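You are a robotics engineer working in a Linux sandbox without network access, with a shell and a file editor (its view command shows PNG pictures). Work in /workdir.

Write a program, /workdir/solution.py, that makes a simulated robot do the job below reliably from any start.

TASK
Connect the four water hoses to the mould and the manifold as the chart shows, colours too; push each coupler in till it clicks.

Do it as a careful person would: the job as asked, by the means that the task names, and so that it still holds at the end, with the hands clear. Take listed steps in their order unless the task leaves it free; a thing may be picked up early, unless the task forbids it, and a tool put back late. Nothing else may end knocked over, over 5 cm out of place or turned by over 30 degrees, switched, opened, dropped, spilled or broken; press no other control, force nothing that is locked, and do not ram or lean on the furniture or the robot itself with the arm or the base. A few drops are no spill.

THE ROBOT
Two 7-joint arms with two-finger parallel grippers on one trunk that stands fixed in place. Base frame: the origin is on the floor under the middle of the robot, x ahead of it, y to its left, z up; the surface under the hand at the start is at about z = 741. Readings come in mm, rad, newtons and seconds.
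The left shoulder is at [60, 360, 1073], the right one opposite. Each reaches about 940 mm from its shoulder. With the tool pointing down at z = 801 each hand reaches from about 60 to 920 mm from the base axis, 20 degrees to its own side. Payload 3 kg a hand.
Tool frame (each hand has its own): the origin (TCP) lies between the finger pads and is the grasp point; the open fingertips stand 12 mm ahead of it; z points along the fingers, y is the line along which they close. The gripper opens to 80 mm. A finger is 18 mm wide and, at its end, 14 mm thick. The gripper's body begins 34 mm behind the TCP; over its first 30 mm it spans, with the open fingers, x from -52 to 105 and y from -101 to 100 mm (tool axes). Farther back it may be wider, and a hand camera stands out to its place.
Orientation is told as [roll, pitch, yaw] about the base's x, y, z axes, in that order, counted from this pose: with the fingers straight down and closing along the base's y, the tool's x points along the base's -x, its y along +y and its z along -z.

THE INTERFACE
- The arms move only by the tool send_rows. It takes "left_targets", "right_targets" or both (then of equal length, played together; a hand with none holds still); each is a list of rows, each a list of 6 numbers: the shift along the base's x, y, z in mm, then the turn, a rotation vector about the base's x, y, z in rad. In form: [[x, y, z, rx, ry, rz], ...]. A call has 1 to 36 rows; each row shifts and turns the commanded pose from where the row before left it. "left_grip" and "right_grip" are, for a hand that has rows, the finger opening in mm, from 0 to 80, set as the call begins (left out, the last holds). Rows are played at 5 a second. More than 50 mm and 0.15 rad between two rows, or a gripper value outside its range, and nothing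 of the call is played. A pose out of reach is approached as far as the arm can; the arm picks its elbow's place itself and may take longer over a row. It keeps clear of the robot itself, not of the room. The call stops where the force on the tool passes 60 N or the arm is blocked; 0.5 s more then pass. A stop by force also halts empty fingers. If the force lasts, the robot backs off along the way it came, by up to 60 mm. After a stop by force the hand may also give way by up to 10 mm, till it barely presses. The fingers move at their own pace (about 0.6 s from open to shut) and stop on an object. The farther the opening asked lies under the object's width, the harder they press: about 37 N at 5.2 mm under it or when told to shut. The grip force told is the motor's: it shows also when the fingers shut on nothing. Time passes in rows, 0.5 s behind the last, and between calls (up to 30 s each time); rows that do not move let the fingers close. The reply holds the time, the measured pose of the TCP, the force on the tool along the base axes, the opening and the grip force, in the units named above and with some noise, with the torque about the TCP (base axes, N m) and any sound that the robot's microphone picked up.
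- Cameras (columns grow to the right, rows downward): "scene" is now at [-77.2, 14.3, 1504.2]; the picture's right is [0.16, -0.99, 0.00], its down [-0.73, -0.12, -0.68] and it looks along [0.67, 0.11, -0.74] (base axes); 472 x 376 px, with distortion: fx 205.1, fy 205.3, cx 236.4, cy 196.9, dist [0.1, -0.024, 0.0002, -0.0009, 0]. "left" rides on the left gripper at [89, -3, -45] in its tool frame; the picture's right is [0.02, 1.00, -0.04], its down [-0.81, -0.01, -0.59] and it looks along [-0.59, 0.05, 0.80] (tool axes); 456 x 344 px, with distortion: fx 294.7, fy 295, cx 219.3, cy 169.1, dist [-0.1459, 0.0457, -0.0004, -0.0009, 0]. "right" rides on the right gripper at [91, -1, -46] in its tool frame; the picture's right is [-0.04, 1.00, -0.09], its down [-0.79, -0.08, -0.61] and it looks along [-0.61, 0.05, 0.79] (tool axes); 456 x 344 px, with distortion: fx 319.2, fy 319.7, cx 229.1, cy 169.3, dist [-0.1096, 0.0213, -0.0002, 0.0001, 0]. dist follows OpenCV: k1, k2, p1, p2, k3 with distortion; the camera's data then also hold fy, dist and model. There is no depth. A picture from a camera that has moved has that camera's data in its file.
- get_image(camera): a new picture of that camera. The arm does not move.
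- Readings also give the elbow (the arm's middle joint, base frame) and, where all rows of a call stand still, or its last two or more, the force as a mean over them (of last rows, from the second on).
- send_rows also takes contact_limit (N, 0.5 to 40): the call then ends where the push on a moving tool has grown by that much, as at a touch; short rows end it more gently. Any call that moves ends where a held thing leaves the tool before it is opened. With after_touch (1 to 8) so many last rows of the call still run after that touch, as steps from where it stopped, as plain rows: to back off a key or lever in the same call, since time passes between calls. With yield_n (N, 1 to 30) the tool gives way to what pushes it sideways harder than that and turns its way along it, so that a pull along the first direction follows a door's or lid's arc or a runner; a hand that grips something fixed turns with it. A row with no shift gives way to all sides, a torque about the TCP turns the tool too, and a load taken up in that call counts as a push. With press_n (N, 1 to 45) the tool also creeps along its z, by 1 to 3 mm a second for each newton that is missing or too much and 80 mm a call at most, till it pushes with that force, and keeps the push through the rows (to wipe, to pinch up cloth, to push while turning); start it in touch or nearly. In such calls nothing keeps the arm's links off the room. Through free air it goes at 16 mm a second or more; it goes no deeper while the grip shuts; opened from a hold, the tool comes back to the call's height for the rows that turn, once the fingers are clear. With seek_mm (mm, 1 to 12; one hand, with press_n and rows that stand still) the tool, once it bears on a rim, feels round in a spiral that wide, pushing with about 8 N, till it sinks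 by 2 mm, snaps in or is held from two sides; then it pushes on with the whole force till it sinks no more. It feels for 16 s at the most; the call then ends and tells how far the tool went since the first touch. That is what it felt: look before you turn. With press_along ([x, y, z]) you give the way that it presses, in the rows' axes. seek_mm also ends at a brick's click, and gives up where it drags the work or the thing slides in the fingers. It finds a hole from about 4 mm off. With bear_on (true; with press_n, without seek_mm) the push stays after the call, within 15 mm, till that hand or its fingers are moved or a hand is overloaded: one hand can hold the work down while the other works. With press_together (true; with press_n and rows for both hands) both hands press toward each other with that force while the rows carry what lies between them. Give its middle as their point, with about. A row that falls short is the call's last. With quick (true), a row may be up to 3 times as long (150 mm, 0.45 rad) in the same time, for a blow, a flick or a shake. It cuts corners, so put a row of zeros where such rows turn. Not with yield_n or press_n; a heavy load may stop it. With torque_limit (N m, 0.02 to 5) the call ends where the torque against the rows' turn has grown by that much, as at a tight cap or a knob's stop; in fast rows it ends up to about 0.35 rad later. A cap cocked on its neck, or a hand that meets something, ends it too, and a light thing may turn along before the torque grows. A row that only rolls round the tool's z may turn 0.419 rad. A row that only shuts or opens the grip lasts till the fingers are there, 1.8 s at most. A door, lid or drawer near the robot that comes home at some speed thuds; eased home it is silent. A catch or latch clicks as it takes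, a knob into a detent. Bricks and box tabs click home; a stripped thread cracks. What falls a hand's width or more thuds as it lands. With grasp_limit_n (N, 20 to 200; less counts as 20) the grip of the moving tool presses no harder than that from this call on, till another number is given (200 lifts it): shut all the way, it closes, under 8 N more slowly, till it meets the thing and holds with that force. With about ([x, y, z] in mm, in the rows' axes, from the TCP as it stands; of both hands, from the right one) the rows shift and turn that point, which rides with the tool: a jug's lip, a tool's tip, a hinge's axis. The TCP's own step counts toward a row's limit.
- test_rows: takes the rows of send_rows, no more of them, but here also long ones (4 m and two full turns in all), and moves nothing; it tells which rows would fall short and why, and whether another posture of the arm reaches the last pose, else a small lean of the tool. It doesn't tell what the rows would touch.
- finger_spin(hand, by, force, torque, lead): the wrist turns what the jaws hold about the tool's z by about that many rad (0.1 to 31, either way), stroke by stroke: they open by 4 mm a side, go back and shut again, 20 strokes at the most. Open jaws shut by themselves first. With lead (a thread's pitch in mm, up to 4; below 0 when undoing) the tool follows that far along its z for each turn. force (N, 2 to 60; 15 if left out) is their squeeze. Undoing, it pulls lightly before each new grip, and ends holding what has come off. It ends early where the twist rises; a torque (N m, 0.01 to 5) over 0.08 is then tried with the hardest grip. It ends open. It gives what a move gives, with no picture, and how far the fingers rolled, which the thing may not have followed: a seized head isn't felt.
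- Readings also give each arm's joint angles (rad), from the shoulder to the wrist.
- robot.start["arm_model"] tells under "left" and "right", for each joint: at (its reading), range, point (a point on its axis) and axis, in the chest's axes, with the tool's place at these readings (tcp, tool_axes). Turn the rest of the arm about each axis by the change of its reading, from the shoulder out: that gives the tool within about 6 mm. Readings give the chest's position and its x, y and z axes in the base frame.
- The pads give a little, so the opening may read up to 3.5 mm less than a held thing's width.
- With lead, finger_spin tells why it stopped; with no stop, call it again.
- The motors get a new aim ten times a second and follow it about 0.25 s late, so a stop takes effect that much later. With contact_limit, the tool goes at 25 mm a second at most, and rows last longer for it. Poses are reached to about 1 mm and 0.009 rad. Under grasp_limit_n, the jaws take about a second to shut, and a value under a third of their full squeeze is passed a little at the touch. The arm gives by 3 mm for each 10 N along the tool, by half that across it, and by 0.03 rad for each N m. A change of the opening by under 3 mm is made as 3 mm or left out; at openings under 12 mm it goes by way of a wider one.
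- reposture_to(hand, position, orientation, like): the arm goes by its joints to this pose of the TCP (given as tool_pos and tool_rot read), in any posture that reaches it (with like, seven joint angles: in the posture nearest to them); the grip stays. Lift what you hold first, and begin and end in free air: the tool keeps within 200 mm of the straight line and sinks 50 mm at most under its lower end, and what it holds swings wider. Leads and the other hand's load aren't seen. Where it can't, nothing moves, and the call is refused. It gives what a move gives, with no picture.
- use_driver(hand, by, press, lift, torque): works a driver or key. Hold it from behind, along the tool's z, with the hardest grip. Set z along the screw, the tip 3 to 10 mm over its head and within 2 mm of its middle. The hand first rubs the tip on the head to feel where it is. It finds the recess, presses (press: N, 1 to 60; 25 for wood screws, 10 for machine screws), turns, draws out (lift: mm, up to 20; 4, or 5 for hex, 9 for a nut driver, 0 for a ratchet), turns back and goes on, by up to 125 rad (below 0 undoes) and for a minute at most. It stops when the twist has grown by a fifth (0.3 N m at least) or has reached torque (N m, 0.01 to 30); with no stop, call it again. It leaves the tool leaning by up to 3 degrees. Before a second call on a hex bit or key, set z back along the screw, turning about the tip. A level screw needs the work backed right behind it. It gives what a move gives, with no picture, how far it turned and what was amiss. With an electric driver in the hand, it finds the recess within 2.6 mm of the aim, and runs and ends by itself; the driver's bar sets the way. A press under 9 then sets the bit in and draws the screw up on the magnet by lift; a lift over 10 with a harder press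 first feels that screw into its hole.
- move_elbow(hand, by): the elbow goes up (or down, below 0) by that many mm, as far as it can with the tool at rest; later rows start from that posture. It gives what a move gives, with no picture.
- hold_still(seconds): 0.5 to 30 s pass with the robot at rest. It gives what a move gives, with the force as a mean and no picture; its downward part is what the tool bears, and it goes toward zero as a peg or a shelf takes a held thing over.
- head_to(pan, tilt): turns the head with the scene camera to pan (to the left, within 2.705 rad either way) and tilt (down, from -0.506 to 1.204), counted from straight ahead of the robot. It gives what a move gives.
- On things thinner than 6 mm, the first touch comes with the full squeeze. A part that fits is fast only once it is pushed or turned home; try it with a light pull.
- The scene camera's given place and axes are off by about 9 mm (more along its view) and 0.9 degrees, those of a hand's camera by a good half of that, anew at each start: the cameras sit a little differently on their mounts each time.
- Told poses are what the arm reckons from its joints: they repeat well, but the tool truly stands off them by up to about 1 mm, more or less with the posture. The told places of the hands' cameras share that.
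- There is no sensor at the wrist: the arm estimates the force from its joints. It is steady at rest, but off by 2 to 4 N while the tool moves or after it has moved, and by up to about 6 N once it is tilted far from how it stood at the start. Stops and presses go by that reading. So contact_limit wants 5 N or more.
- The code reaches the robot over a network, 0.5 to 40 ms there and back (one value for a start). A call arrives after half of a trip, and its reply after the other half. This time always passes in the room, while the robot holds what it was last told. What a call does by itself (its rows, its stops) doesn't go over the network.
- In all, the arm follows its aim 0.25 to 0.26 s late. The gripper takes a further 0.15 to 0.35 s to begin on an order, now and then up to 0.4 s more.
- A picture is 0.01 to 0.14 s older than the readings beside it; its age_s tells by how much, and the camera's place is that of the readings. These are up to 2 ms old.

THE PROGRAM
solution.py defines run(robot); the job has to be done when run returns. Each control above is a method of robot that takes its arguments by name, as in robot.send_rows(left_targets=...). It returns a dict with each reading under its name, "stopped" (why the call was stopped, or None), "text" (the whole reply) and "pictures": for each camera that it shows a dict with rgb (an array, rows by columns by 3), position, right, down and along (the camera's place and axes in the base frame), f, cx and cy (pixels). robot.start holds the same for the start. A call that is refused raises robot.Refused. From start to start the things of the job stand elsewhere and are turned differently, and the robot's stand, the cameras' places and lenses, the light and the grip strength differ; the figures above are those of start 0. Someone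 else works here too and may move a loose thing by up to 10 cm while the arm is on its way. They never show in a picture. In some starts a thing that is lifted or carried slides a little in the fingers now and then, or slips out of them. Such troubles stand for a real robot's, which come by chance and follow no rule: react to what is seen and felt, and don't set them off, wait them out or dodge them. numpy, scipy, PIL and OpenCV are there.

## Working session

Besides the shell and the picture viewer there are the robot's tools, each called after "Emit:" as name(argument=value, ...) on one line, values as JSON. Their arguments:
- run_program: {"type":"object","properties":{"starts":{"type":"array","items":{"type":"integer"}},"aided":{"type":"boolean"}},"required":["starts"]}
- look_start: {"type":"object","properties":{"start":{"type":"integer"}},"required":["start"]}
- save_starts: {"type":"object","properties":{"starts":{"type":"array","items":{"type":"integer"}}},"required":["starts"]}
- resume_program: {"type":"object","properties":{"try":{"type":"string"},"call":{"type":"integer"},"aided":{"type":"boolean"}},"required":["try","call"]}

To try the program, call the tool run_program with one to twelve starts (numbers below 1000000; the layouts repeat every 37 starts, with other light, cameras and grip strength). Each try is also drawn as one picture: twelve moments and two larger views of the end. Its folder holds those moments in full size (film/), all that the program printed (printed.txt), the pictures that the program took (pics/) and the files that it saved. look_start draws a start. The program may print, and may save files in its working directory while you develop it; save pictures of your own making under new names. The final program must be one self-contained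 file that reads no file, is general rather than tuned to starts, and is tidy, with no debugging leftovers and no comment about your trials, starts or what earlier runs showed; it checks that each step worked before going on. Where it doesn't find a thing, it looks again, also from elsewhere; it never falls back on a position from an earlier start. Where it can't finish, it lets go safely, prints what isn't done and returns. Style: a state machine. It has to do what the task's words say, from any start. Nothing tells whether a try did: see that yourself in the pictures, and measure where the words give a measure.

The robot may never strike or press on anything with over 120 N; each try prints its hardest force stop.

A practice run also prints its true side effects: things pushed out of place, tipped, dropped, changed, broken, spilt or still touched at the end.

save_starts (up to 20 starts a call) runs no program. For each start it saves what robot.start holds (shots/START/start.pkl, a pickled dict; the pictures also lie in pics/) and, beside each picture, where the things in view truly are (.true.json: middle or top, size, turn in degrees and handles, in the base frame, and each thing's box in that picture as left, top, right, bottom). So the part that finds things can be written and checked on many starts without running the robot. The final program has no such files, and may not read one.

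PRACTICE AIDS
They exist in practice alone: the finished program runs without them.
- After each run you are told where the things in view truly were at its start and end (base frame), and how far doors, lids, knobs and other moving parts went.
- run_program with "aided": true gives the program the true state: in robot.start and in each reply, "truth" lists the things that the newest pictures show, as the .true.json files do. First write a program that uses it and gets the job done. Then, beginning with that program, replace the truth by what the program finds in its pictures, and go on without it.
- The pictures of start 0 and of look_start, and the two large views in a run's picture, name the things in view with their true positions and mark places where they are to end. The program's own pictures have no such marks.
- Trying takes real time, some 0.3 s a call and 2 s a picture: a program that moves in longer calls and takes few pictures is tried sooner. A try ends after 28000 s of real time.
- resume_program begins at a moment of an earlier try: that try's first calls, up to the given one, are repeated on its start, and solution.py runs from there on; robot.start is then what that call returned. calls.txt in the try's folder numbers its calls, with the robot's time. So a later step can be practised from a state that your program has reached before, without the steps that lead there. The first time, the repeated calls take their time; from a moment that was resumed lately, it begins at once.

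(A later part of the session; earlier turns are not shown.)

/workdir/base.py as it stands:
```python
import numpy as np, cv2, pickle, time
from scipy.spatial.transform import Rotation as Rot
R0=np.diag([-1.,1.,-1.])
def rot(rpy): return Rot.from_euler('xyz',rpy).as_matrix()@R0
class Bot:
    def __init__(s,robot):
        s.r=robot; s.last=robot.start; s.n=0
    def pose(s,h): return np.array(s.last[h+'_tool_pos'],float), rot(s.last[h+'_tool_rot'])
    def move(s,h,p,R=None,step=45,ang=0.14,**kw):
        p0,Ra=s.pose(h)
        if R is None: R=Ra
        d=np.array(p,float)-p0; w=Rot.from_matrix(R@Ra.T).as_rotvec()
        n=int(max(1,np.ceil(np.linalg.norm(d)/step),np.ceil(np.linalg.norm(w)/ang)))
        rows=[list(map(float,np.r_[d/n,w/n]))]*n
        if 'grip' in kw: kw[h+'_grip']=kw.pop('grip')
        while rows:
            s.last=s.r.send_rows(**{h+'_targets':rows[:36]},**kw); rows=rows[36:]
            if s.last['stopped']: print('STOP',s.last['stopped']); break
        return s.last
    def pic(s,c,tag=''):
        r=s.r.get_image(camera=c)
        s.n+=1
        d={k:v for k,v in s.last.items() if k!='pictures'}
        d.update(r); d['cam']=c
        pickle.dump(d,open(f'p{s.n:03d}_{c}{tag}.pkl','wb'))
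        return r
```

```bash
cd /workdir; ls runs/003_start0 runs/003_start0/pics | head -120; head -60 runs/003_start0/printed.txt; cat runs/003_start0/calls.txt | head -10
cat > show.py <<'E'
import sys,pickle,cv2,numpy as np
# usage: show.py cols scale files...
cols=int(sys.argv[1]); sc=float(sys.argv[2]); ims=[]
for f in sys.argv[3:]:
    if f.endswith('.pkl'):
        d=pickle.load(open(f,'rb')); c=d['cam']; a=d['pictures'][c]['rgb'][...,::-1]
    else:
        a=cv2.imread(f); c='scene' if 'scene' in f else 'h'
    if c!='scene': a=a[::-1,::-1]
    a=cv2.resize(np.ascontiguousarray(a),(int(456*sc),int(344*sc)),interpolation=cv2.INTER_CUBIC)
    cv2.putText(a,f.split('/')[-1][:-4],(4,a.shape[0]-6),0,0.5,(0,255,255),1)
    ims.append(a)
while len(ims)%cols: ims.append(ims[0]*0)
cv2.imwrite('/workdir/v/m.png',np.vstack([np.hstack(ims[i:i+cols]) for i in range(0,len(ims),cols)]))
E
python3 show.py 3 1.35 runs/003_start0/p00*.pkl
```

```text
runs/003_start0:
calls.txt
film
film.png
p001_left.pkl
p002_left.pkl
p003_left.pkl
p004_left.pkl
p005_left.pkl
p006_left.pkl
p007_left.pkl
p008_right.pkl
p009_right.pkl
p010_right.pkl
p011_right.pkl
p012_right.pkl
p013_scene.pkl
p014_right.pkl
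p015_left.pkl
p016_left.pkl
p017_left.pkl
p018_left.pkl
p019_left.pkl
p020_left.pkl
p021_scene.pkl
pics
printed.txt
solution.py

runs/003_start0/pics:
000_left.json
000_left.png
000_right.json
000_right.png
000_scene.json
000_scene.png
002_left.json
002_left.png
004_left.json
004_left.png
006_left.json
006_left.png
009_left.json
009_left.png
011_left.json
011_left.png
013_left.json
013_left.png
015_left.json
015_left.png
019_right.json
019_right.png
021_right.json
021_right.png
023_right.json
023_right.png
026_right.json
026_right.png
028_right.json
028_right.png
029_scene.json
029_scene.png
031_right.json
031_right.png
035_left.json
035_left.png
037_left.json
037_left.png
039_left.json
039_left.png
041_left.json
041_left.png
044_left.json
044_left.png
046_left.json
046_left.png
047_scene.json
047_scene.png
clock: 1.6
left_tool_pos: [600.0, 149.5, 949.6]
left_tool_rot: [0.002, 0.002, 0.0]
left_force: [0.5, 0.0, -0.2]
left_wrist_torque: [0.01, 0.07, -0.02]
left_width: 80.0
left_grasp_force: 0.1
left_joint angles: [0.164, 0.248, 0.215, 2.082, -0.073, 0.819, 0.422]
left_elbow: [211.1, 317.3, 1359.1]
right_tool_pos: [631.8, -205.9, 1130.7]
right_tool_rot: [0.0, 0.0, 0.0]
right_force: [0.0, 0.6, 0.3]
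right_wrist_torque: [-0.07, -0.16, 0.04]
right_width: 80.0
right_grasp_force: 0.1
right_joint angles: [0.183, 0.101, 0.082, 1.789, -0.009, 1.253, 0.269]
right_elbow: [170.0, -333.1, 1379.1]
left joints allow a turn about the tool's z of: [4.538, -1.745]
chest position: [-0.0, 0.1, 1073.0]
chest axes: [[1.0, 0.0, 0.0002], [0.0, 1.0, -0.0001], [-0.0002, 0.0001, 1.0]]
head pan, tilt: [0.162, 0.827]
dict_keys(['stopped', 'text', 'clock', 'left_tool_pos', 'left_tool_rot', 'left_force', 'left_wrist_torque', 'left_width', 'left_grasp_force', 'left_joint angles', 'left_elbow', 'right_tool_pos', 'right_tool_rot', 'right_force', 'right_wrist_torque', 'right_width', 'right_grasp_force', 'right_joint angles', 'right_elbow', "left joints allow a turn about the tool's z of", 'chest position', 'chest axes', 'head pan, tilt', 'truth', 'pictures']) dict_keys([])
taken dict_keys(['stopped', 'text', 'taken', 'truth', 'pictures'])
clock: 20.0
left_tool_pos: [559.6, 249.3, 999.9]
left_tool_rot: [0.0, 0.002, -0.002]
left_force: [1.7, 0.7, -0.5]
left_wrist_torque: [-0.04, 0.23, 0.04]
left_width: 80.0
left_grasp_force: 0.0
left_joint angles: [0.408, -0.019, -0.19, 2.288, -0.003, 0.874, 0.218]
left_elbow: [135.1, 345.0, 1390.7]
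right_tool_pos: [560.1, -0.1, 1079.7]
right_tool_rot: [0.003, -0.593, 1.569]
right_force: [1.7, 3.2, -0.6]
right_wrist_torque: [-0.22, -0.01, 0.14]
right_width: 80.0
right_grasp_force: 0.1
right_joint angles: [-0.857, 0.606, 1.52, 2.091, -0.166, 0.675, -0.915]
right_elbow: [242.1, -445.0, 1329.9]
right joints allow a turn about the tool's z of: [3.491, -3.316]
chest position: [0.2, 0.1, 1073.0]
chest axes: [[1.0, -0.0001, -0.0001], [0.0001, 1.0, -0.0001], [0.0001, 0.0001, 1.0]]
head pan, tilt: [0.162, 0.827]
clock: 30.9
left_tool_pos: [595.1, 289.6, 756.1]
left_tool_rot: [0.0, 0.003, 1.698]
left_force: [1.2, 0.5, 0.0]
left_wrist_torque: [0.04, 0.18, 0.06]
left_width: 18.6
left_grasp_force: 36.6
left_joint angles: [0.298, 0.579, -0.141, 2.21, 0.227, 0.367, 1.665]
left_elbow: [294.0, 300.1, 1293.0]
right_tool_pos: [559.8, -249.3, 1079.7]
right_tool_rot: [-0.002, 0.0, -0.002]
right_force: [-0.4, -0.1, 0.0]
right_wrist_torque: [0.04, -0.05, 0.03]
right_width: 80.0
right_grasp_force: 0.0
right_joint angles: [-1.813, 0.234, 2.087, 2.169, -0.23, 1.101, 0.394]
1 1.6 s send_rows
2 1.6 s get_image
3 2.7 s send_rows
4 2.7 s get_image
5 3.9 s send_rows
6 3.9 s get_image
7 5.0 s send_rows
8 5.0 s get_image
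9 6.2 s send_rows
10 6.2 s get_image
```

View /workdir/v/m.png

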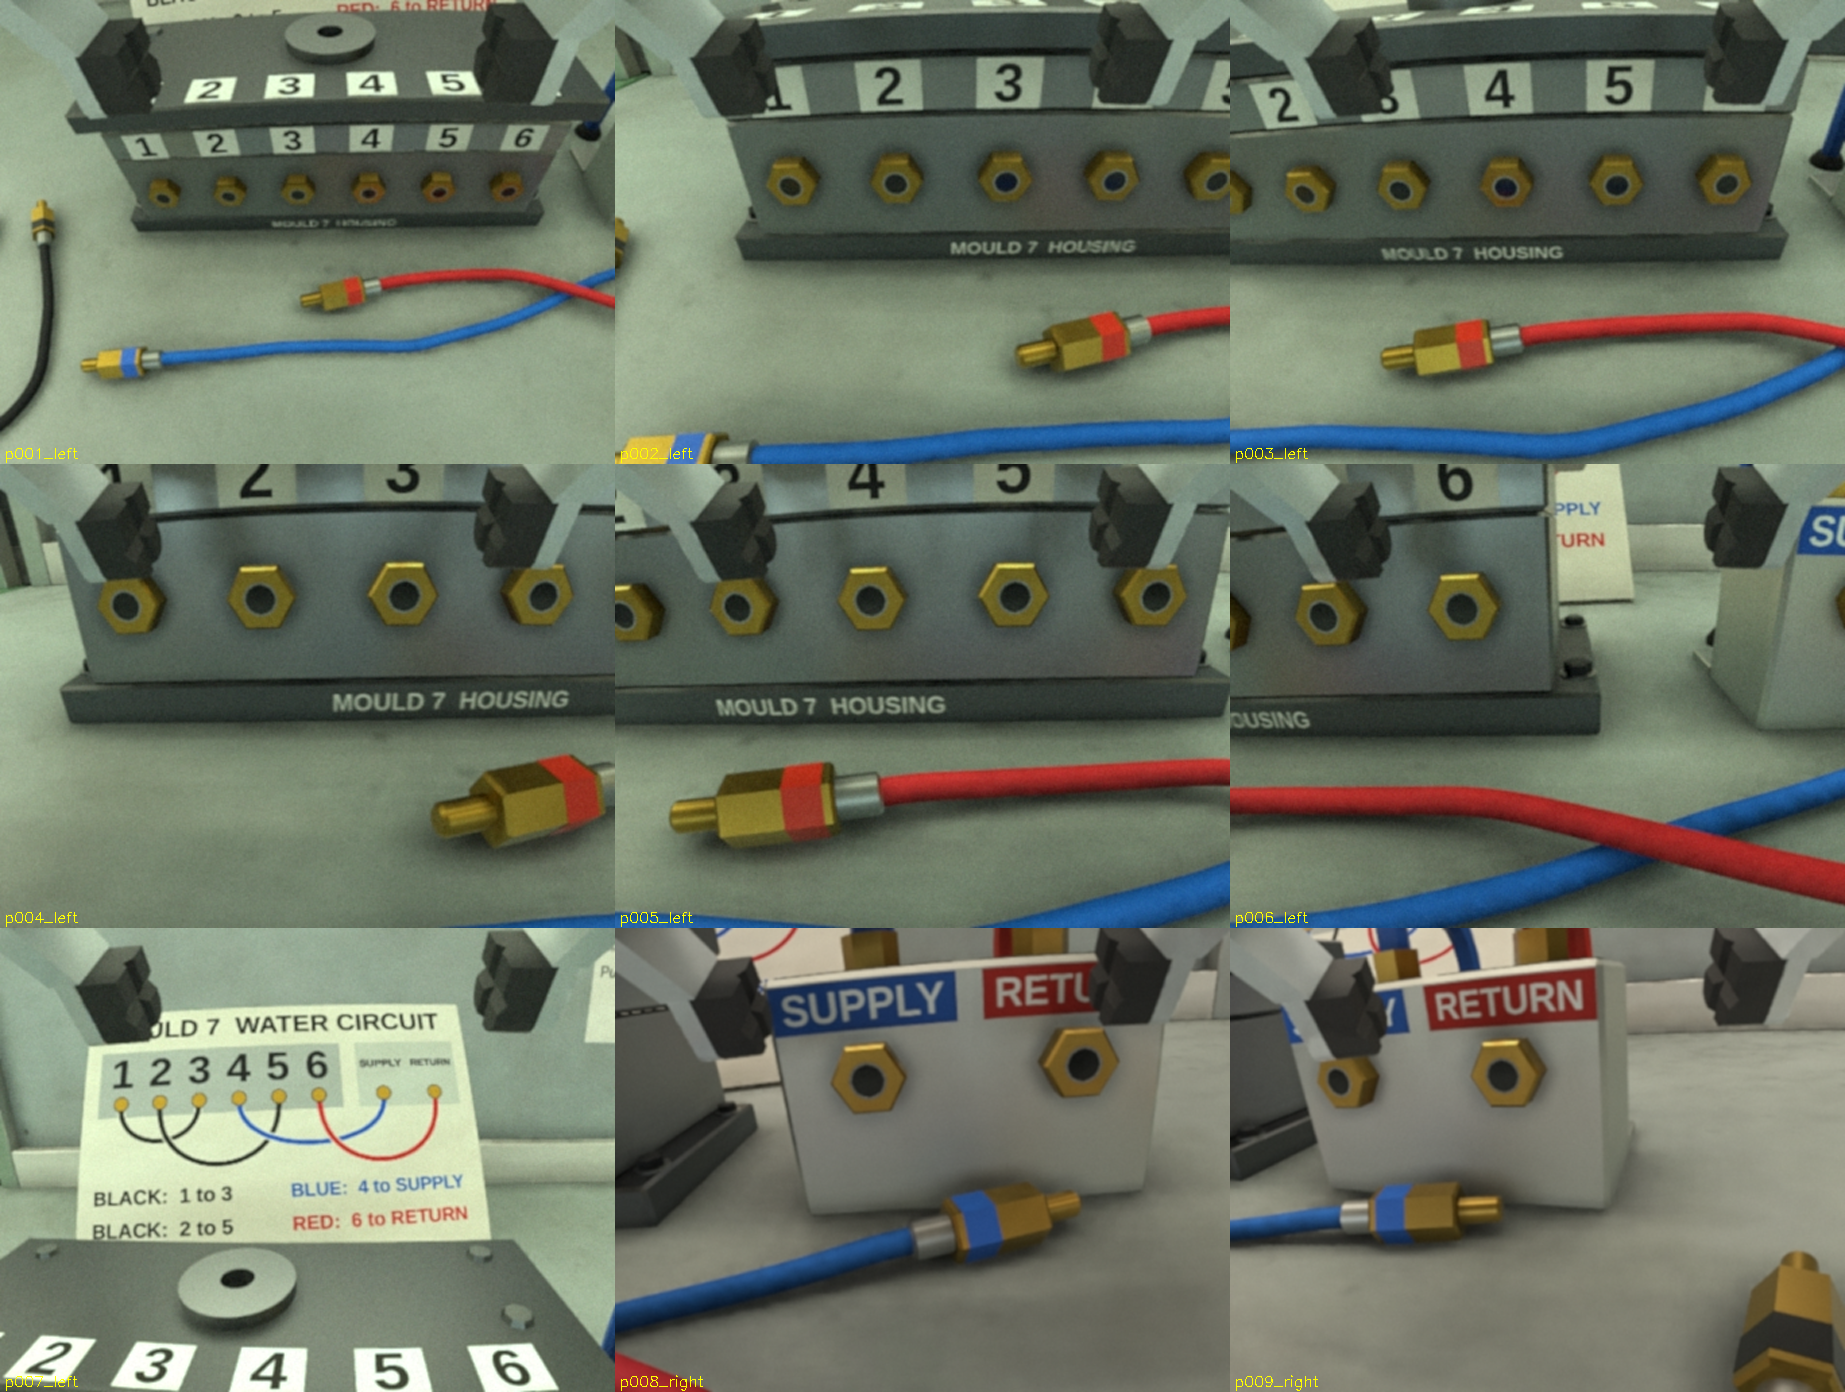

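View /workdir/runs/003_start0/film.png

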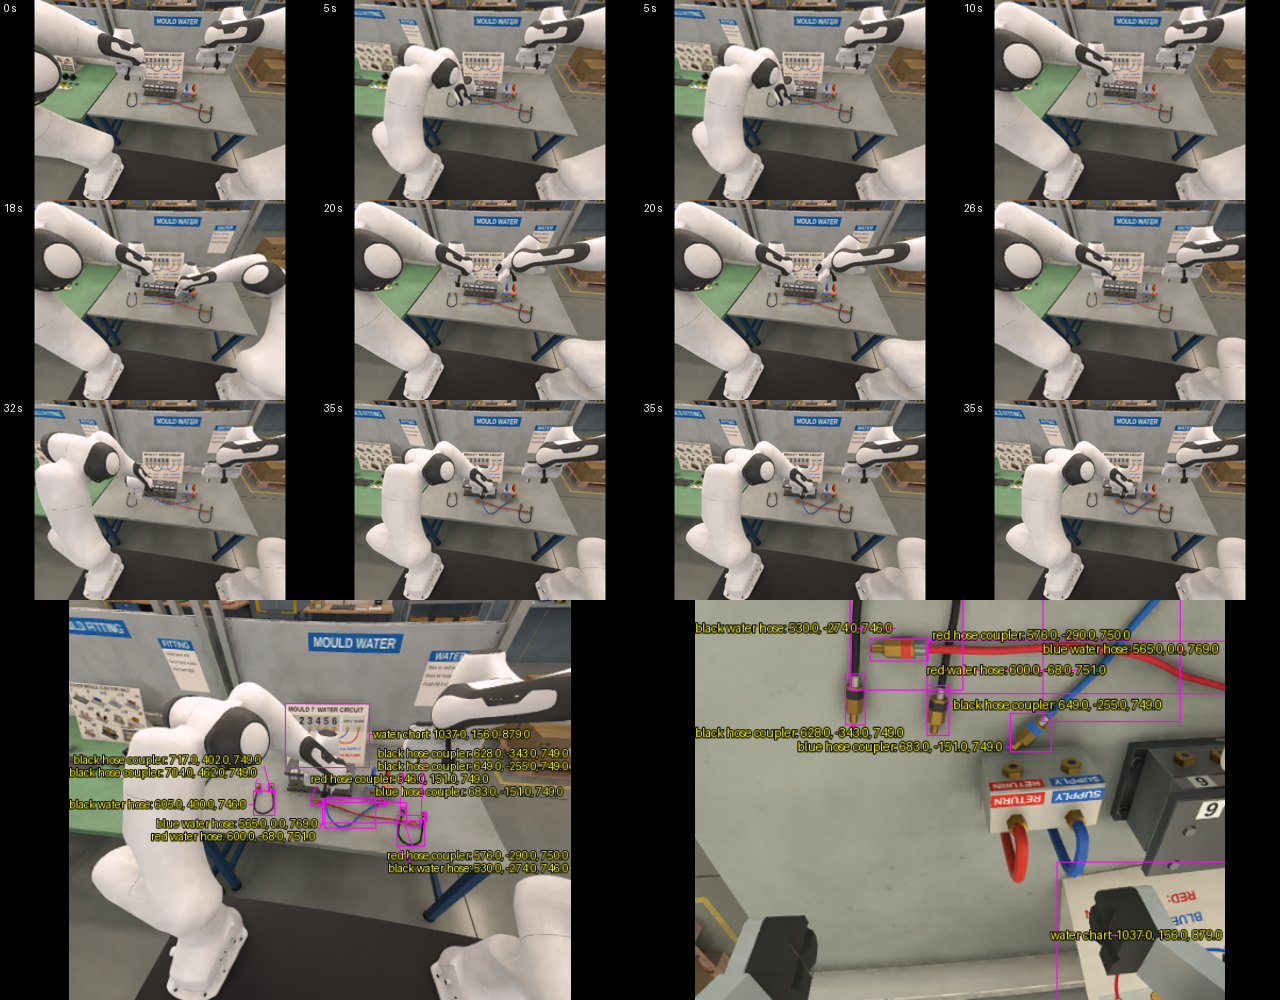

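```bash
cd /workdir; python3 show.py 4 1.05 runs/003_start0/p01*.pkl runs/003_start0/p02*.pkl
```

```text
(no output)
```

View /workdir/v/m.png

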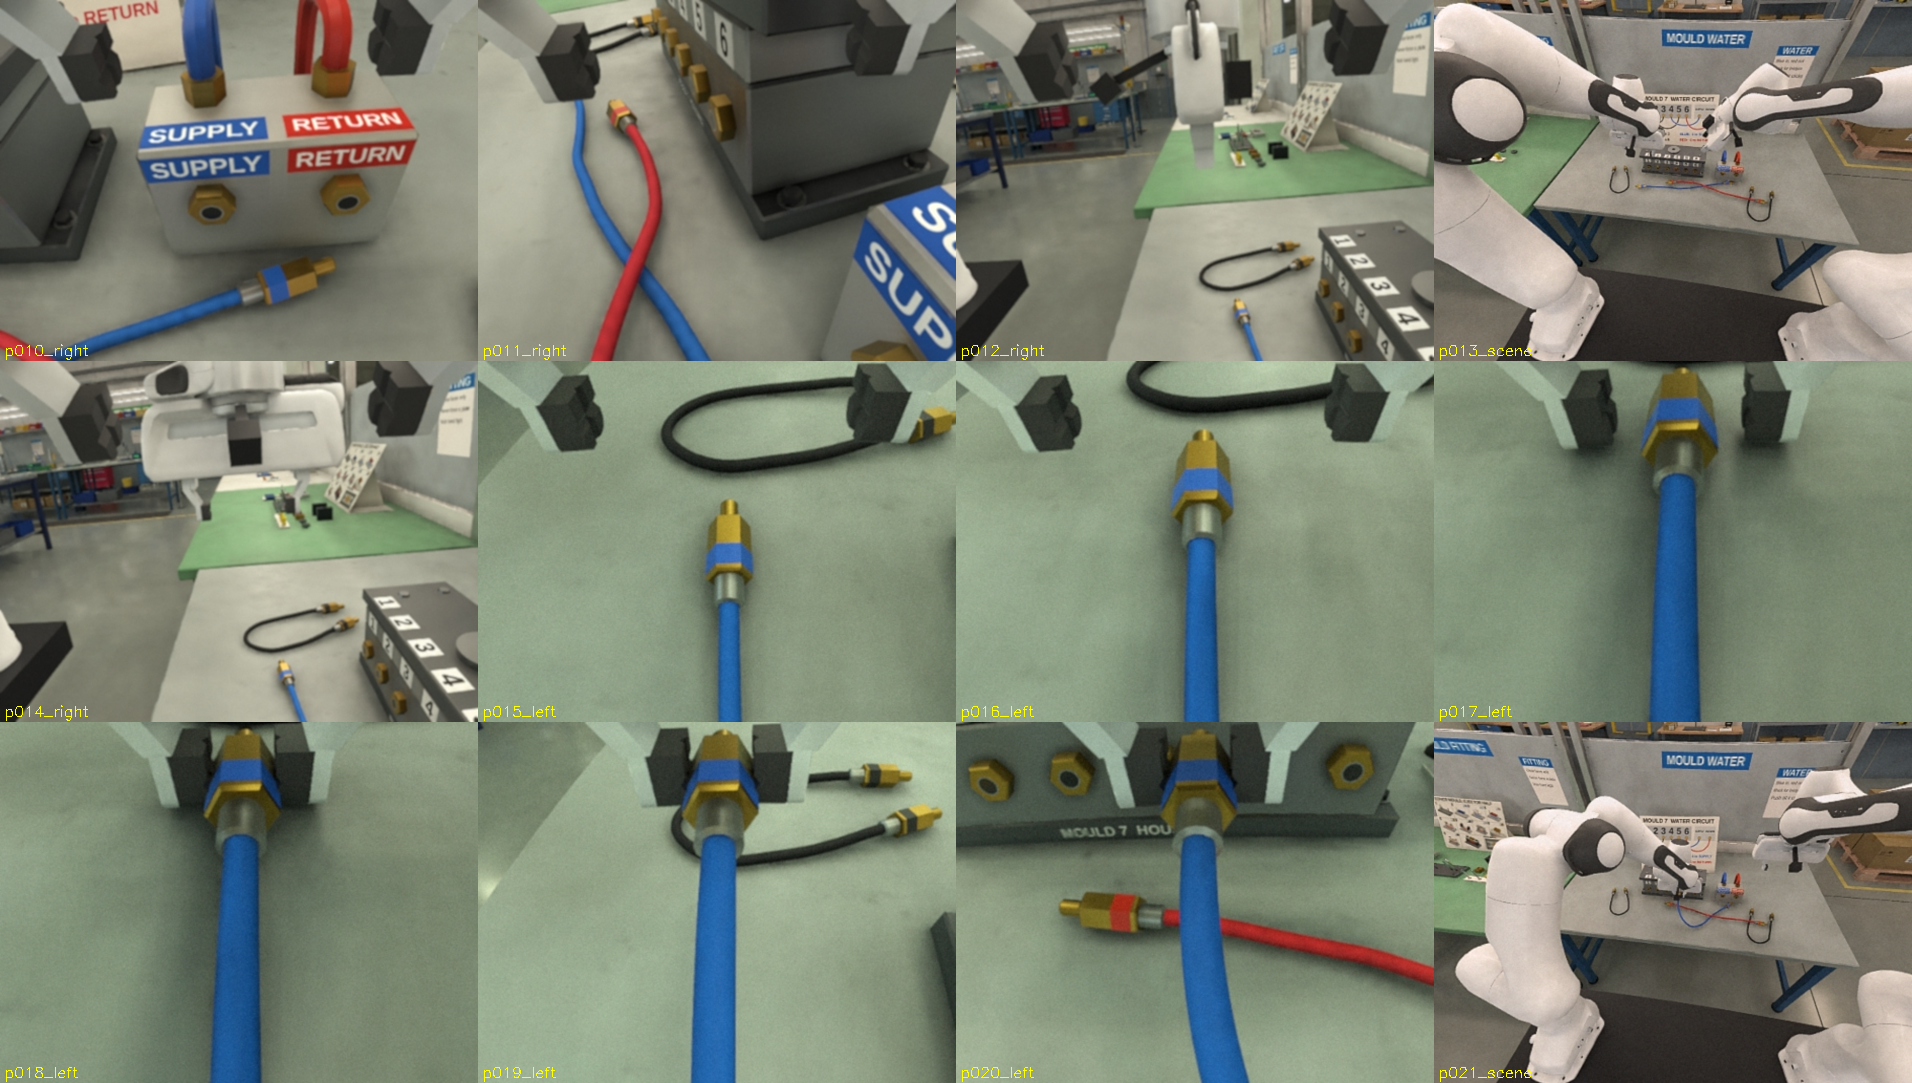

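```bash
cd /workdir; cat > cam.py <<'E'
import numpy as np, cv2, pickle
from base import *
class Cam:
    def __init__(s,p):
        s.rgb=p['rgb']; s.C=np.array(p['position'],float); M=np.array([p['right'],p['down'],p['along']],float)
        u,_,vt=np.linalg.svd(M); s.M=u@vt
        s.K=np.array([[p['f'],0,p['cx']],[0,p.get('fy',p['f']),p['cy']],[0,0,1.]]); s.d=np.array(p.get('dist',np.zeros(5)),float)
    def ray(s,uv):
        uv=np.array(uv,float).reshape(-1,1,2)
        n=cv2.undistortPointsIter(uv,s.K,s.d,None,None,(3,30,1e-9)).reshape(-1,2)
        r=np.c_[n,np.ones(len(n))]@s.M
        return r/np.linalg.norm(r,axis=1,keepdims=True)
    def proj(s,P):
        q=(np.array(P,float).reshape(-1,3)-s.C)@s.M.T
        return cv2.projectPoints(q,np.zeros(3),np.zeros(3),s.K,s.d)[0].reshape(-1,2)
    def plane(s,uv,z):
        r=s.ray(uv); return s.C+r*((z-s.C[2])/r[:,2:3])
def load(f):
    d=pickle.load(open(f,'rb')); c=Cam(d['pictures'][d['cam']]); c.info=d; return c
def tri(obs):
    A=np.zeros((3,3));b=np.zeros(3)
    for c,uv in obs:
        r=c.ray(uv)[0];P=np.eye(3)-np.outer(r,r);A+=P;b+=P@c.C
    X=np.linalg.solve(A,b)
    return X.round(1),[np.round(c.proj(X)[0]-uv,1).tolist() for c,uv in obs]
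def rect(c,O,U,V,ur,vr,res):
    u=np.arange(ur[0],ur[1],res); v=np.arange(vr[0],vr[1],res)
    P=np.array(O,float)+u[None,:,None]*np.array(U,float)+v[:,None,None]*np.array(V,float)
    m=c.proj(P.reshape(-1,3)).reshape(len(v),len(u),2).astype(np.float32)
    return cv2.remap(c.rgb,m,None,cv2.INTER_CUBIC)
E
cat > t1.py <<'E'
from cam import *
import glob
C={int(f.split('/')[-1][1:4]):load(f) for f in glob.glob('runs/003_start0/p*.pkl')}
def px(i,x,y): # from 3-col montage scale 1.35
    k=i-1; x-=615*(k%3); y-=464*(k//3)
    return C[i],np.array([455-((x+.5)/1.3487-.5),343-((y+.5)/1.3488-.5)])
print('p1',tri([px(1,163,198),px(2,790,187),px(4,125,605)]))
print('p2',tri([px(1,228,197),px(2,896,185),px(3,1306,193),px(4,260,597)]))
print('p3',tri([px(1,297,195),px(2,1006,183),px(3,1401,191),px(4,404,595),px(5,737,607)]))
print('p4',tri([px(2,1114,182),px(3,1505,188),px(4,543,595),px(5,870,599)]))
print('p5',tri([px(3,1617,186),px(5,1014,595),px(6,1323,615)]))
print('p6',tri([px(3,1727,184),px(5,1156,595),px(6,1462,608)]))
print('S',tri([px(8,867,1080),px(9,1337,1084)]))
print('R',tri([px(8,1083,1064),px(9,1503,1075)]))
print('base left',tri([px(1,133,233),px(2,745,260),px(4,70,723)]))
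print('base left top',tri([px(2,736,236),px(4,61,686)]))
print('base right',tri([px(3,1779,258),px(6,1598,731)]))
def p2(i,x,y):
    k=i-10; x-=478*(k%4); y-=361*(k//4)
    return C[i],np.array([455-((x+.5)/1.048-.5),343-((y+.5)/1.049-.5)])
print('top front left',tri([px(1,66,118),p2(12,1320,229)]))
print('manifold top left',tri([px(8,767,981),p2(10,138,151)]))
print('manifold top right',tri([px(9,1598,960),p2(10,417,132)]))
a=np.hstack([cv2.resize(C[i].rgb[::-1,::-1][0:130,x:x+150],None,fx=4,fy=4,interpolation=cv2.INTER_CUBIC) for i,x in ((15,10),(17,150),(19,155))])
a=(255*(a/255.)**0.55).astype(np.uint8)
b=np.hstack([cv2.resize(C[i].rgb[::-1,::-1][0:170,x:x+225],None,fx=4,fy=4,interpolation=cv2.INTER_CUBIC) for i,x in ((12,100),(14,120))])
cv2.imwrite('v/m.png',np.vstack([a,b])[...,::-1])
E
python3 t1.py
```

```text
p1 (array([694.7, 270.1, 790.8]), [[-0.2, -0.1], [0.2, 0.2], [0.1, -0.2]])
p2 (array([693.6, 221.2, 791.4]), [[-0.7, 0.0], [0.4, 0.5], [0.7, 0.1], [0.1, -0.8]])
p3 (array([694.2, 173.2, 791.1]), [[-0.4, -0.3], [0.5, -0.1], [0.4, 0.7], [0.1, -1.0], [-0.3, 0.8]])
p4 (array([693.7, 125.1, 791.6]), [[0.1, -0.4], [-0.1, 0.7], [-0.2, -0.8], [0.4, 0.3]])
p5 (array([693.2,  76.9, 791.6]), [[0.4, -0.1], [-0.4, -0.6], [0.0, 0.7]])
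p6 (array([693.3,  28.7, 792. ]), [[0.5, -0.6], [-0.1, -0.4], [-0.3, 1.4]])
S (array([ 696.5, -111.2,  788.9]), [[-0.1, -0.8], [0.1, 0.7]])
R (array([ 698.2, -177.8,  788.6]), [[0.0, 0.9], [-0.0, -0.8]])
base left (array([704.6, 316. , 738.1]), [[-3.0, 0.9], [2.6, -0.6], [2.6, -0.0]])
base left top (array([704. , 312.6, 756.3]), [[-0.2, 0.1], [0.3, -0.1]])
base right (array([703.4, -15.5, 741.5]), [[0.2, -0.4], [-0.2, 0.6]])
top front left (array([712.5, 321.3, 847.3]), [[-2.9, -4.1], [-0.6, 2.7]])
manifold top left (array([708.5, -81.9, 821.1]), [[0.9, -0.0], [-0.8, 0.2]])
manifold top right (array([ 707.7, -207.7,  819.7]), [[0.9, -1.0], [-0.9, 0.7]])
```

View /workdir/v/m.png

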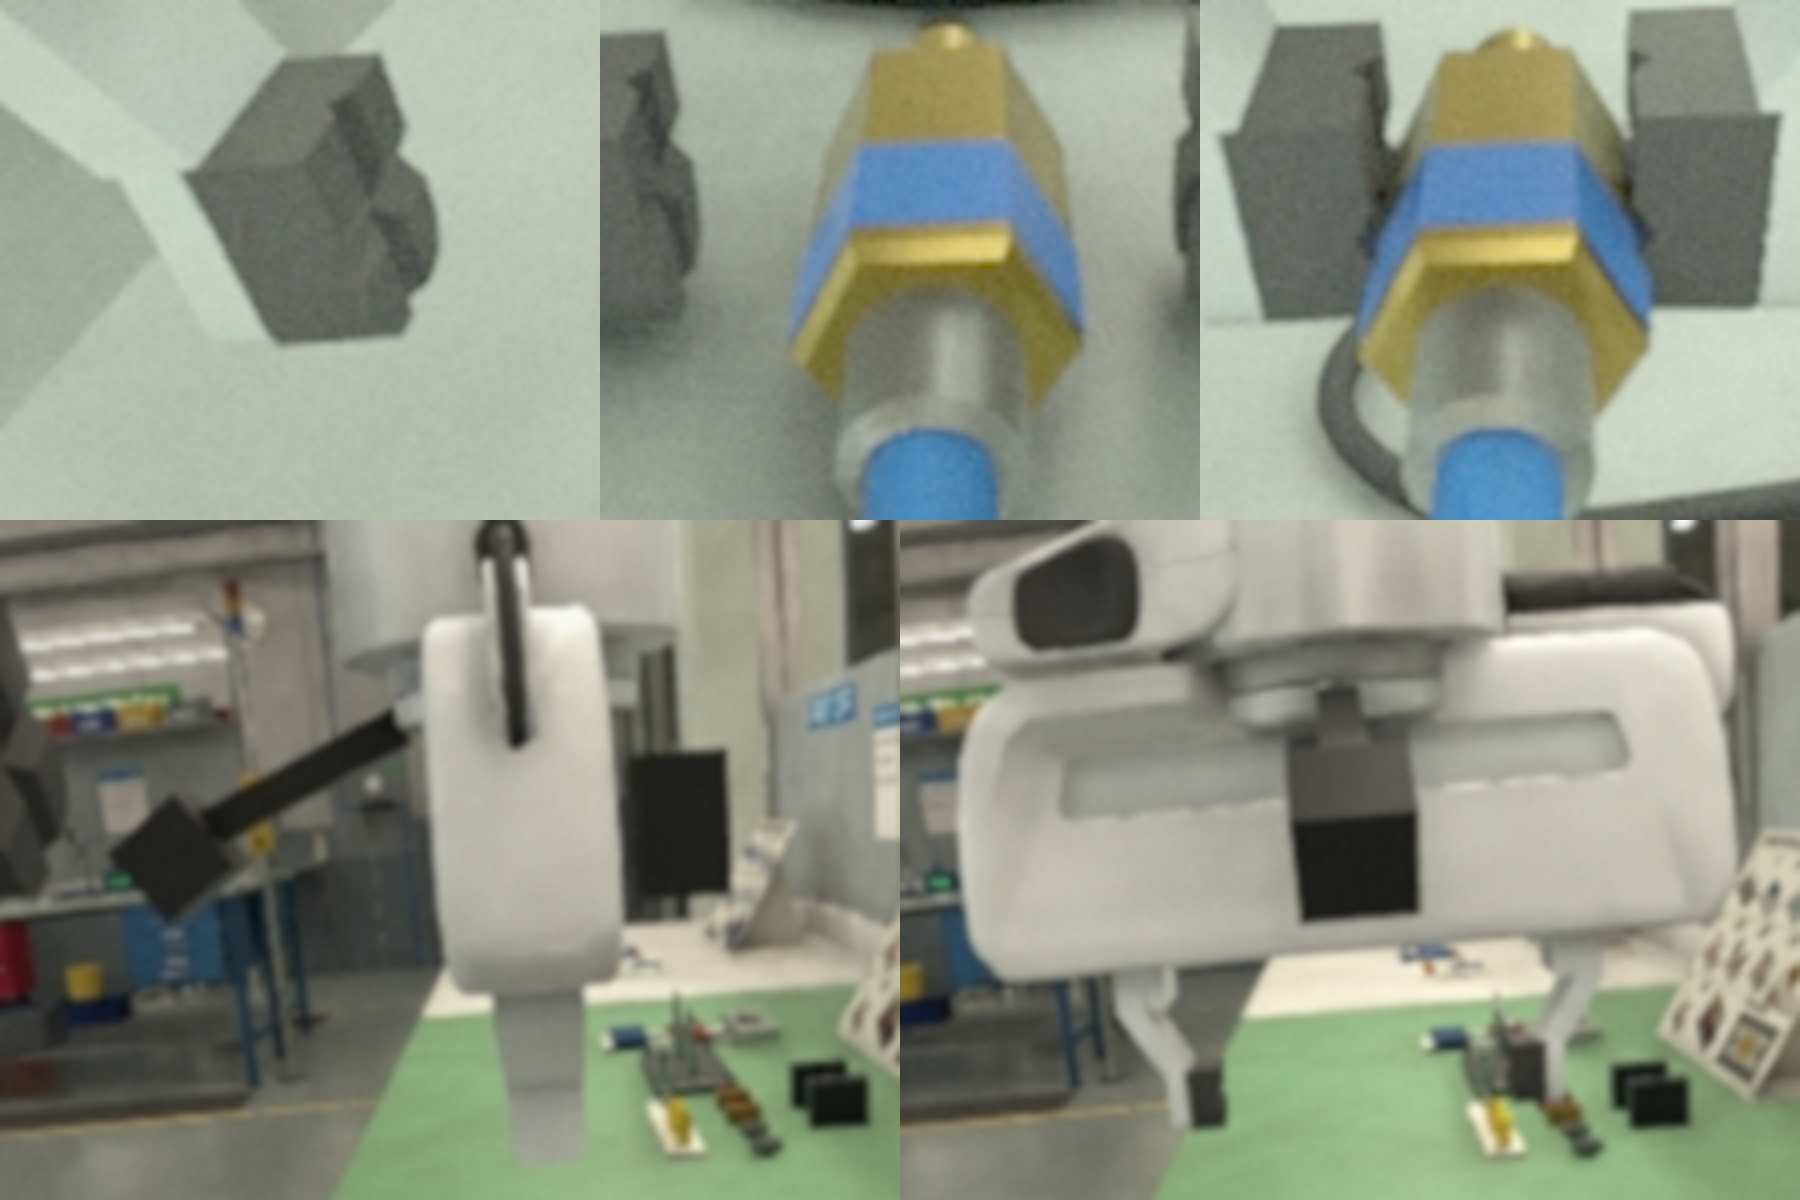

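```bash
cd /workdir; cat base.py > solution.py; cat >> solution.py <<'E'
def brief(b,h,tag):
    r=b.last
    extra=[l for l in r['text'].split('\n') if not l.startswith(('left','right','chest','head','clock'))]
    print(tag,r['clock'],r[h+'_tool_pos'],r[h+'_tool_rot'],'F',r[h+'_force'],'T',r[h+'_wrist_torque'],'w',r[h+'_width'],extra, [k for k in r if not k.startswith(('left','right','chest','head','clock'))])
def truth(b,cam='scene'):
    r=b.pic(cam)
    T=[t for t in r['truth'] if 'coupler' in t['name']] if isinstance(r['truth'],list) else [t for t in r['truth']['things'] if 'coupler' in t['name']]
    print([(t['name'][:4],t['centre'],t['yaw'],t['tilt']) for t in T])
    return T
P=np.radians(13)
def plug(b,h,c,head,port,err=(0,0)):
    R=rot([0,-P,head]); d=np.array([np.cos(head),np.sin(head),0])
    g=np.array([c[0],c[1],755.7])-3*d
    b.move(h,g+[0,0,100],R,grip=36); b.pic(h)
    b.move(h,g+[0,0,20],R)
    b.move(h,g,R,contact_limit=8); brief(b,h,'down')
    b.move(h,g,R,grip=0); brief(b,h,'shut'); b.pic(h)
    b.move(h,g+[0,0,60],R); brief(b,h,'up')
    R=rot([0,-P,0]); port=np.array(port)+[0,err[0],err[1]]
    b.move(h,[port[0]-130,g[1],port[2]+25],R,step=25)
    b.move(h,port+[-130,0,25],R,step=25); b.pic(h)
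    b.move(h,port+[-40,0,6],R,step=25); 
    b.move(h,port+[-40,0,6],R,step=25); brief(b,h,'pre'); truth(b,h)
    b.move(h,port+[-10,0,6],R,contact_limit=6,step=2); brief(b,h,'touch'); truth(b,h)
    for i in range(10):
        b.last=b.r.send_rows(**{h+'_targets':[[1.5,0,0,0,0,0],[0]*6,[0]*6]}); brief(b,h,'push')
        if b.last[h+'_force'][0]<-45: break
    truth(b,h)
    b.last=b.r.send_rows(**{h+'_targets':[[-1,0,0,0,0,0]]*8}); brief(b,h,'back')
    b.last=b.r.send_rows(**{h+'_targets':[[0]*6],h+'_grip':30}); brief(b,h,'open')
    p,_=b.pose(h)
    b.move(h,p+[-15,0,50]); truth(b,h)
    b.move(h,p+[-80,0,220]); truth(b,h); return truth(b)
def run(robot):
    b=Bot(robot)
    T=plug(b,'left',[704,462],np.radians(8),[694.5,270,791])
    T=plug(b,'right',[649,-255],np.radians(-13),[694.2,221.5,791],(2,0))
    T=plug(b,'left',[595,289],np.radians(97),[693.7,125,791.3],(0,2))
E
```

```text
(no output)
```

Emit:
run_program(starts=[0], aided=true)

```text
start 0: the program ran to its end; ended at 130 s after 103 calls; force stops 0; side effects: none; picture: runs/004_start0/film.png
truly, at the start (base frame, mm): blue water hose middle [627.0, 68.0, 746.0]; blue hose coupler middle [595.0, 289.0, 749.0], turned 7.0 degrees; blue hose coupler middle [683.0, -149.0, 749.0], turned -164.0 degrees; red water hose middle [622.0, -71.0, 752.0]; red hose coupler middle [646.0, 145.0, 749.0], turned 13.0 degrees; red hose coupler middle [576.0, -290.0, 750.0], turned 176.0 degrees; black water hose middle [605.0, 400.0, 746.0]; black hose coupler middle [704.0, 462.0, 749.0], turned -82.0 degrees; black hose coupler middle [717.0, 402.0, 749.0], turned -62.0 degrees; black water hose middle [530.0, -274.0, 746.0]; black hose coupler middle [649.0, -255.0, 749.0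], turned -103.0 degrees; black hose coupler middle [628.0, -343.0, 749.0], turned -103.0 degrees
truly, at the end (base frame, mm): blue water hose middle [629.0, 68.0, 746.0]; blue hose coupler middle [595.0, 289.0, 749.0], turned 15.0 degrees; blue hose coupler middle [683.0, -148.0, 749.0], turned -164.0 degrees; red water hose middle [477.0, 146.0, 748.0]; red hose coupler middle [656.0, 100.0, 750.0], turned -111.0 degrees; red hose coupler middle [450.0, 39.0, 750.0], turned -133.0 degrees; black water hose middle [549.0, 239.0, 752.0]; black hose coupler middle [645.0, 276.0, 752.0], turned -79.0 degrees; black hose coupler middle [568.0, 340.0, 749.0], turned 2.0 degrees; black water hose middle [471.0, 86.0, 748.0]; black hose coupler middle [586.0, 206.0, 750.0], turned -50.0 degrees; black hose coupler middle [520.0, -67.0, 749.0], turned -146.0 degrees
87.1, 270.5, 994.6] [0.002, -0.227, -0.002] F [1.7, 0.0, -0.5] T [0.14, 0.05, -0.14] w 0.0 [] ['stopped', 'text', 'truth', 'pictures']
push 119.3 [587.1, 270.5, 994.6] [0.002, -0.227, -0.002] F [2.0, 0.1, -0.6] T [0.14, 0.07, -0.14] w 0.0 [] ['stopped', 'text', 'truth', 'pictures']
push 120.4 [587.1, 270.5, 994.6] [0.002, -0.227, -0.002] F [1.9, -0.1, -0.5] T [0.16, 0.08, -0.14] w 0.0 [] ['stopped', 'text', 'truth', 'pictures']
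push 121.5 [587.1, 270.5, 994.6] [0.002, -0.227, -0.002] F [2.0, -0.1, -0.6] T [0.16, 0.07, -0.14] w 0.0 [] ['stopped', 'text', 'truth', 'pictures']
push 122.7 [587.1, 270.5, 994.6] [0.002, -0.227, -0.002] F [1.9, 0.1, -0.5] T [0.13, 0.07, -0.14] w 0.0 [] ['stopped', 'text', 'truth', 'pictures']
push 123.8 [587.1, 270.5, 994.6] [0.002, -0.227, -0.002] F [2.1, 0.0, -0.8] T [0.15, 0.08, -0.14] w 0.0 [] ['stopped', 'text', 'truth', 'pictures']
[('blue', [595.0, 289.0, 749.0], 15.0, 90), ('red ', [656.0, 100.0, 750.0], -111.0, 86), ('red ', [450.0, 39.0, 750.0], -133.0, 87), ('blac', [645.0, 276.0, 752.0], -79.0, 79), ('blac', [568.0, 340.0, 749.0], 2.0, 90), ('blac', [586.0, 206.0, 750.0], -50.0, 86), ('blac', [520.0, -67.0, 749.0], -146.0, 90)]
back 126.0 [587.1, 270.5, 994.6] [0.002, -0.227, -0.002] F [1.9, -0.1, -0.7] T [0.16, 0.06, -0.14] w 0.0 [] ['stopped', 'text', 'truth', 'pictures']
open 127.1 [587.1, 270.5, 994.6] [0.002, -0.227, -0.002] F [2.1, -0.1, -0.6] T [0.15, 0.09, -0.13] w 30.0 [] ['stopped', 'text', 'truth', 'pictures']
[('blue', [595.0, 289.0, 749.0], 15.0, 90), ('red ', [656.0, 100.0, 750.0], -111.0, 86), ('red ', [450.0, 39.0, 750.0], -133.0, 87), ('blac', [645.0, 276.0, 752.0], -79.0, 79), ('blac', [568.0, 340.0, 749.0], 2.0, 90), ('blac', [586.0, 206.0, 750.0], -50.0, 86), ('blac', [520.0, -67.0, 749.0], -146.0, 90)]
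[('blue', [595.0, 289.0, 749.0], 15.0, 90), ('blue', [683.0, -148.0, 749.0], -164.0, 90), ('red ', [656.0, 100.0, 750.0], -111.0, 86), ('red ', [450.0, 39.0, 750.0], -133.0, 87), ('blac', [645.0, 276.0, 752.0], -79.0, 79), ('blac', [568.0, 340.0, 749.0], 2.0, 90), ('blac', [586.0, 206.0, 750.0], -50.0, 86), ('blac', [520.0, -67.0, 749.0], -146.0, 90)]
[('blue', [595.0, 289.0, 749.0], 15.0, 90), ('blue', [683.0, -148.0, 749.0], -164.0, 90), ('red ', [656.0, 100.0, 750.0], -111.0, 86), ('red ', [450.0, 39.0, 750.0], -133.0, 87), ('blac', [645.0, 276.0, 752.0], -79.0, 79), ('blac', [568.0, 340.0, 749.0], 2.0, 90), ('blac', [586.0, 206.0, 750.0], -50.0, 86), ('blac', [520.0, -67.0, 749.0], -146.0, 90)]
```

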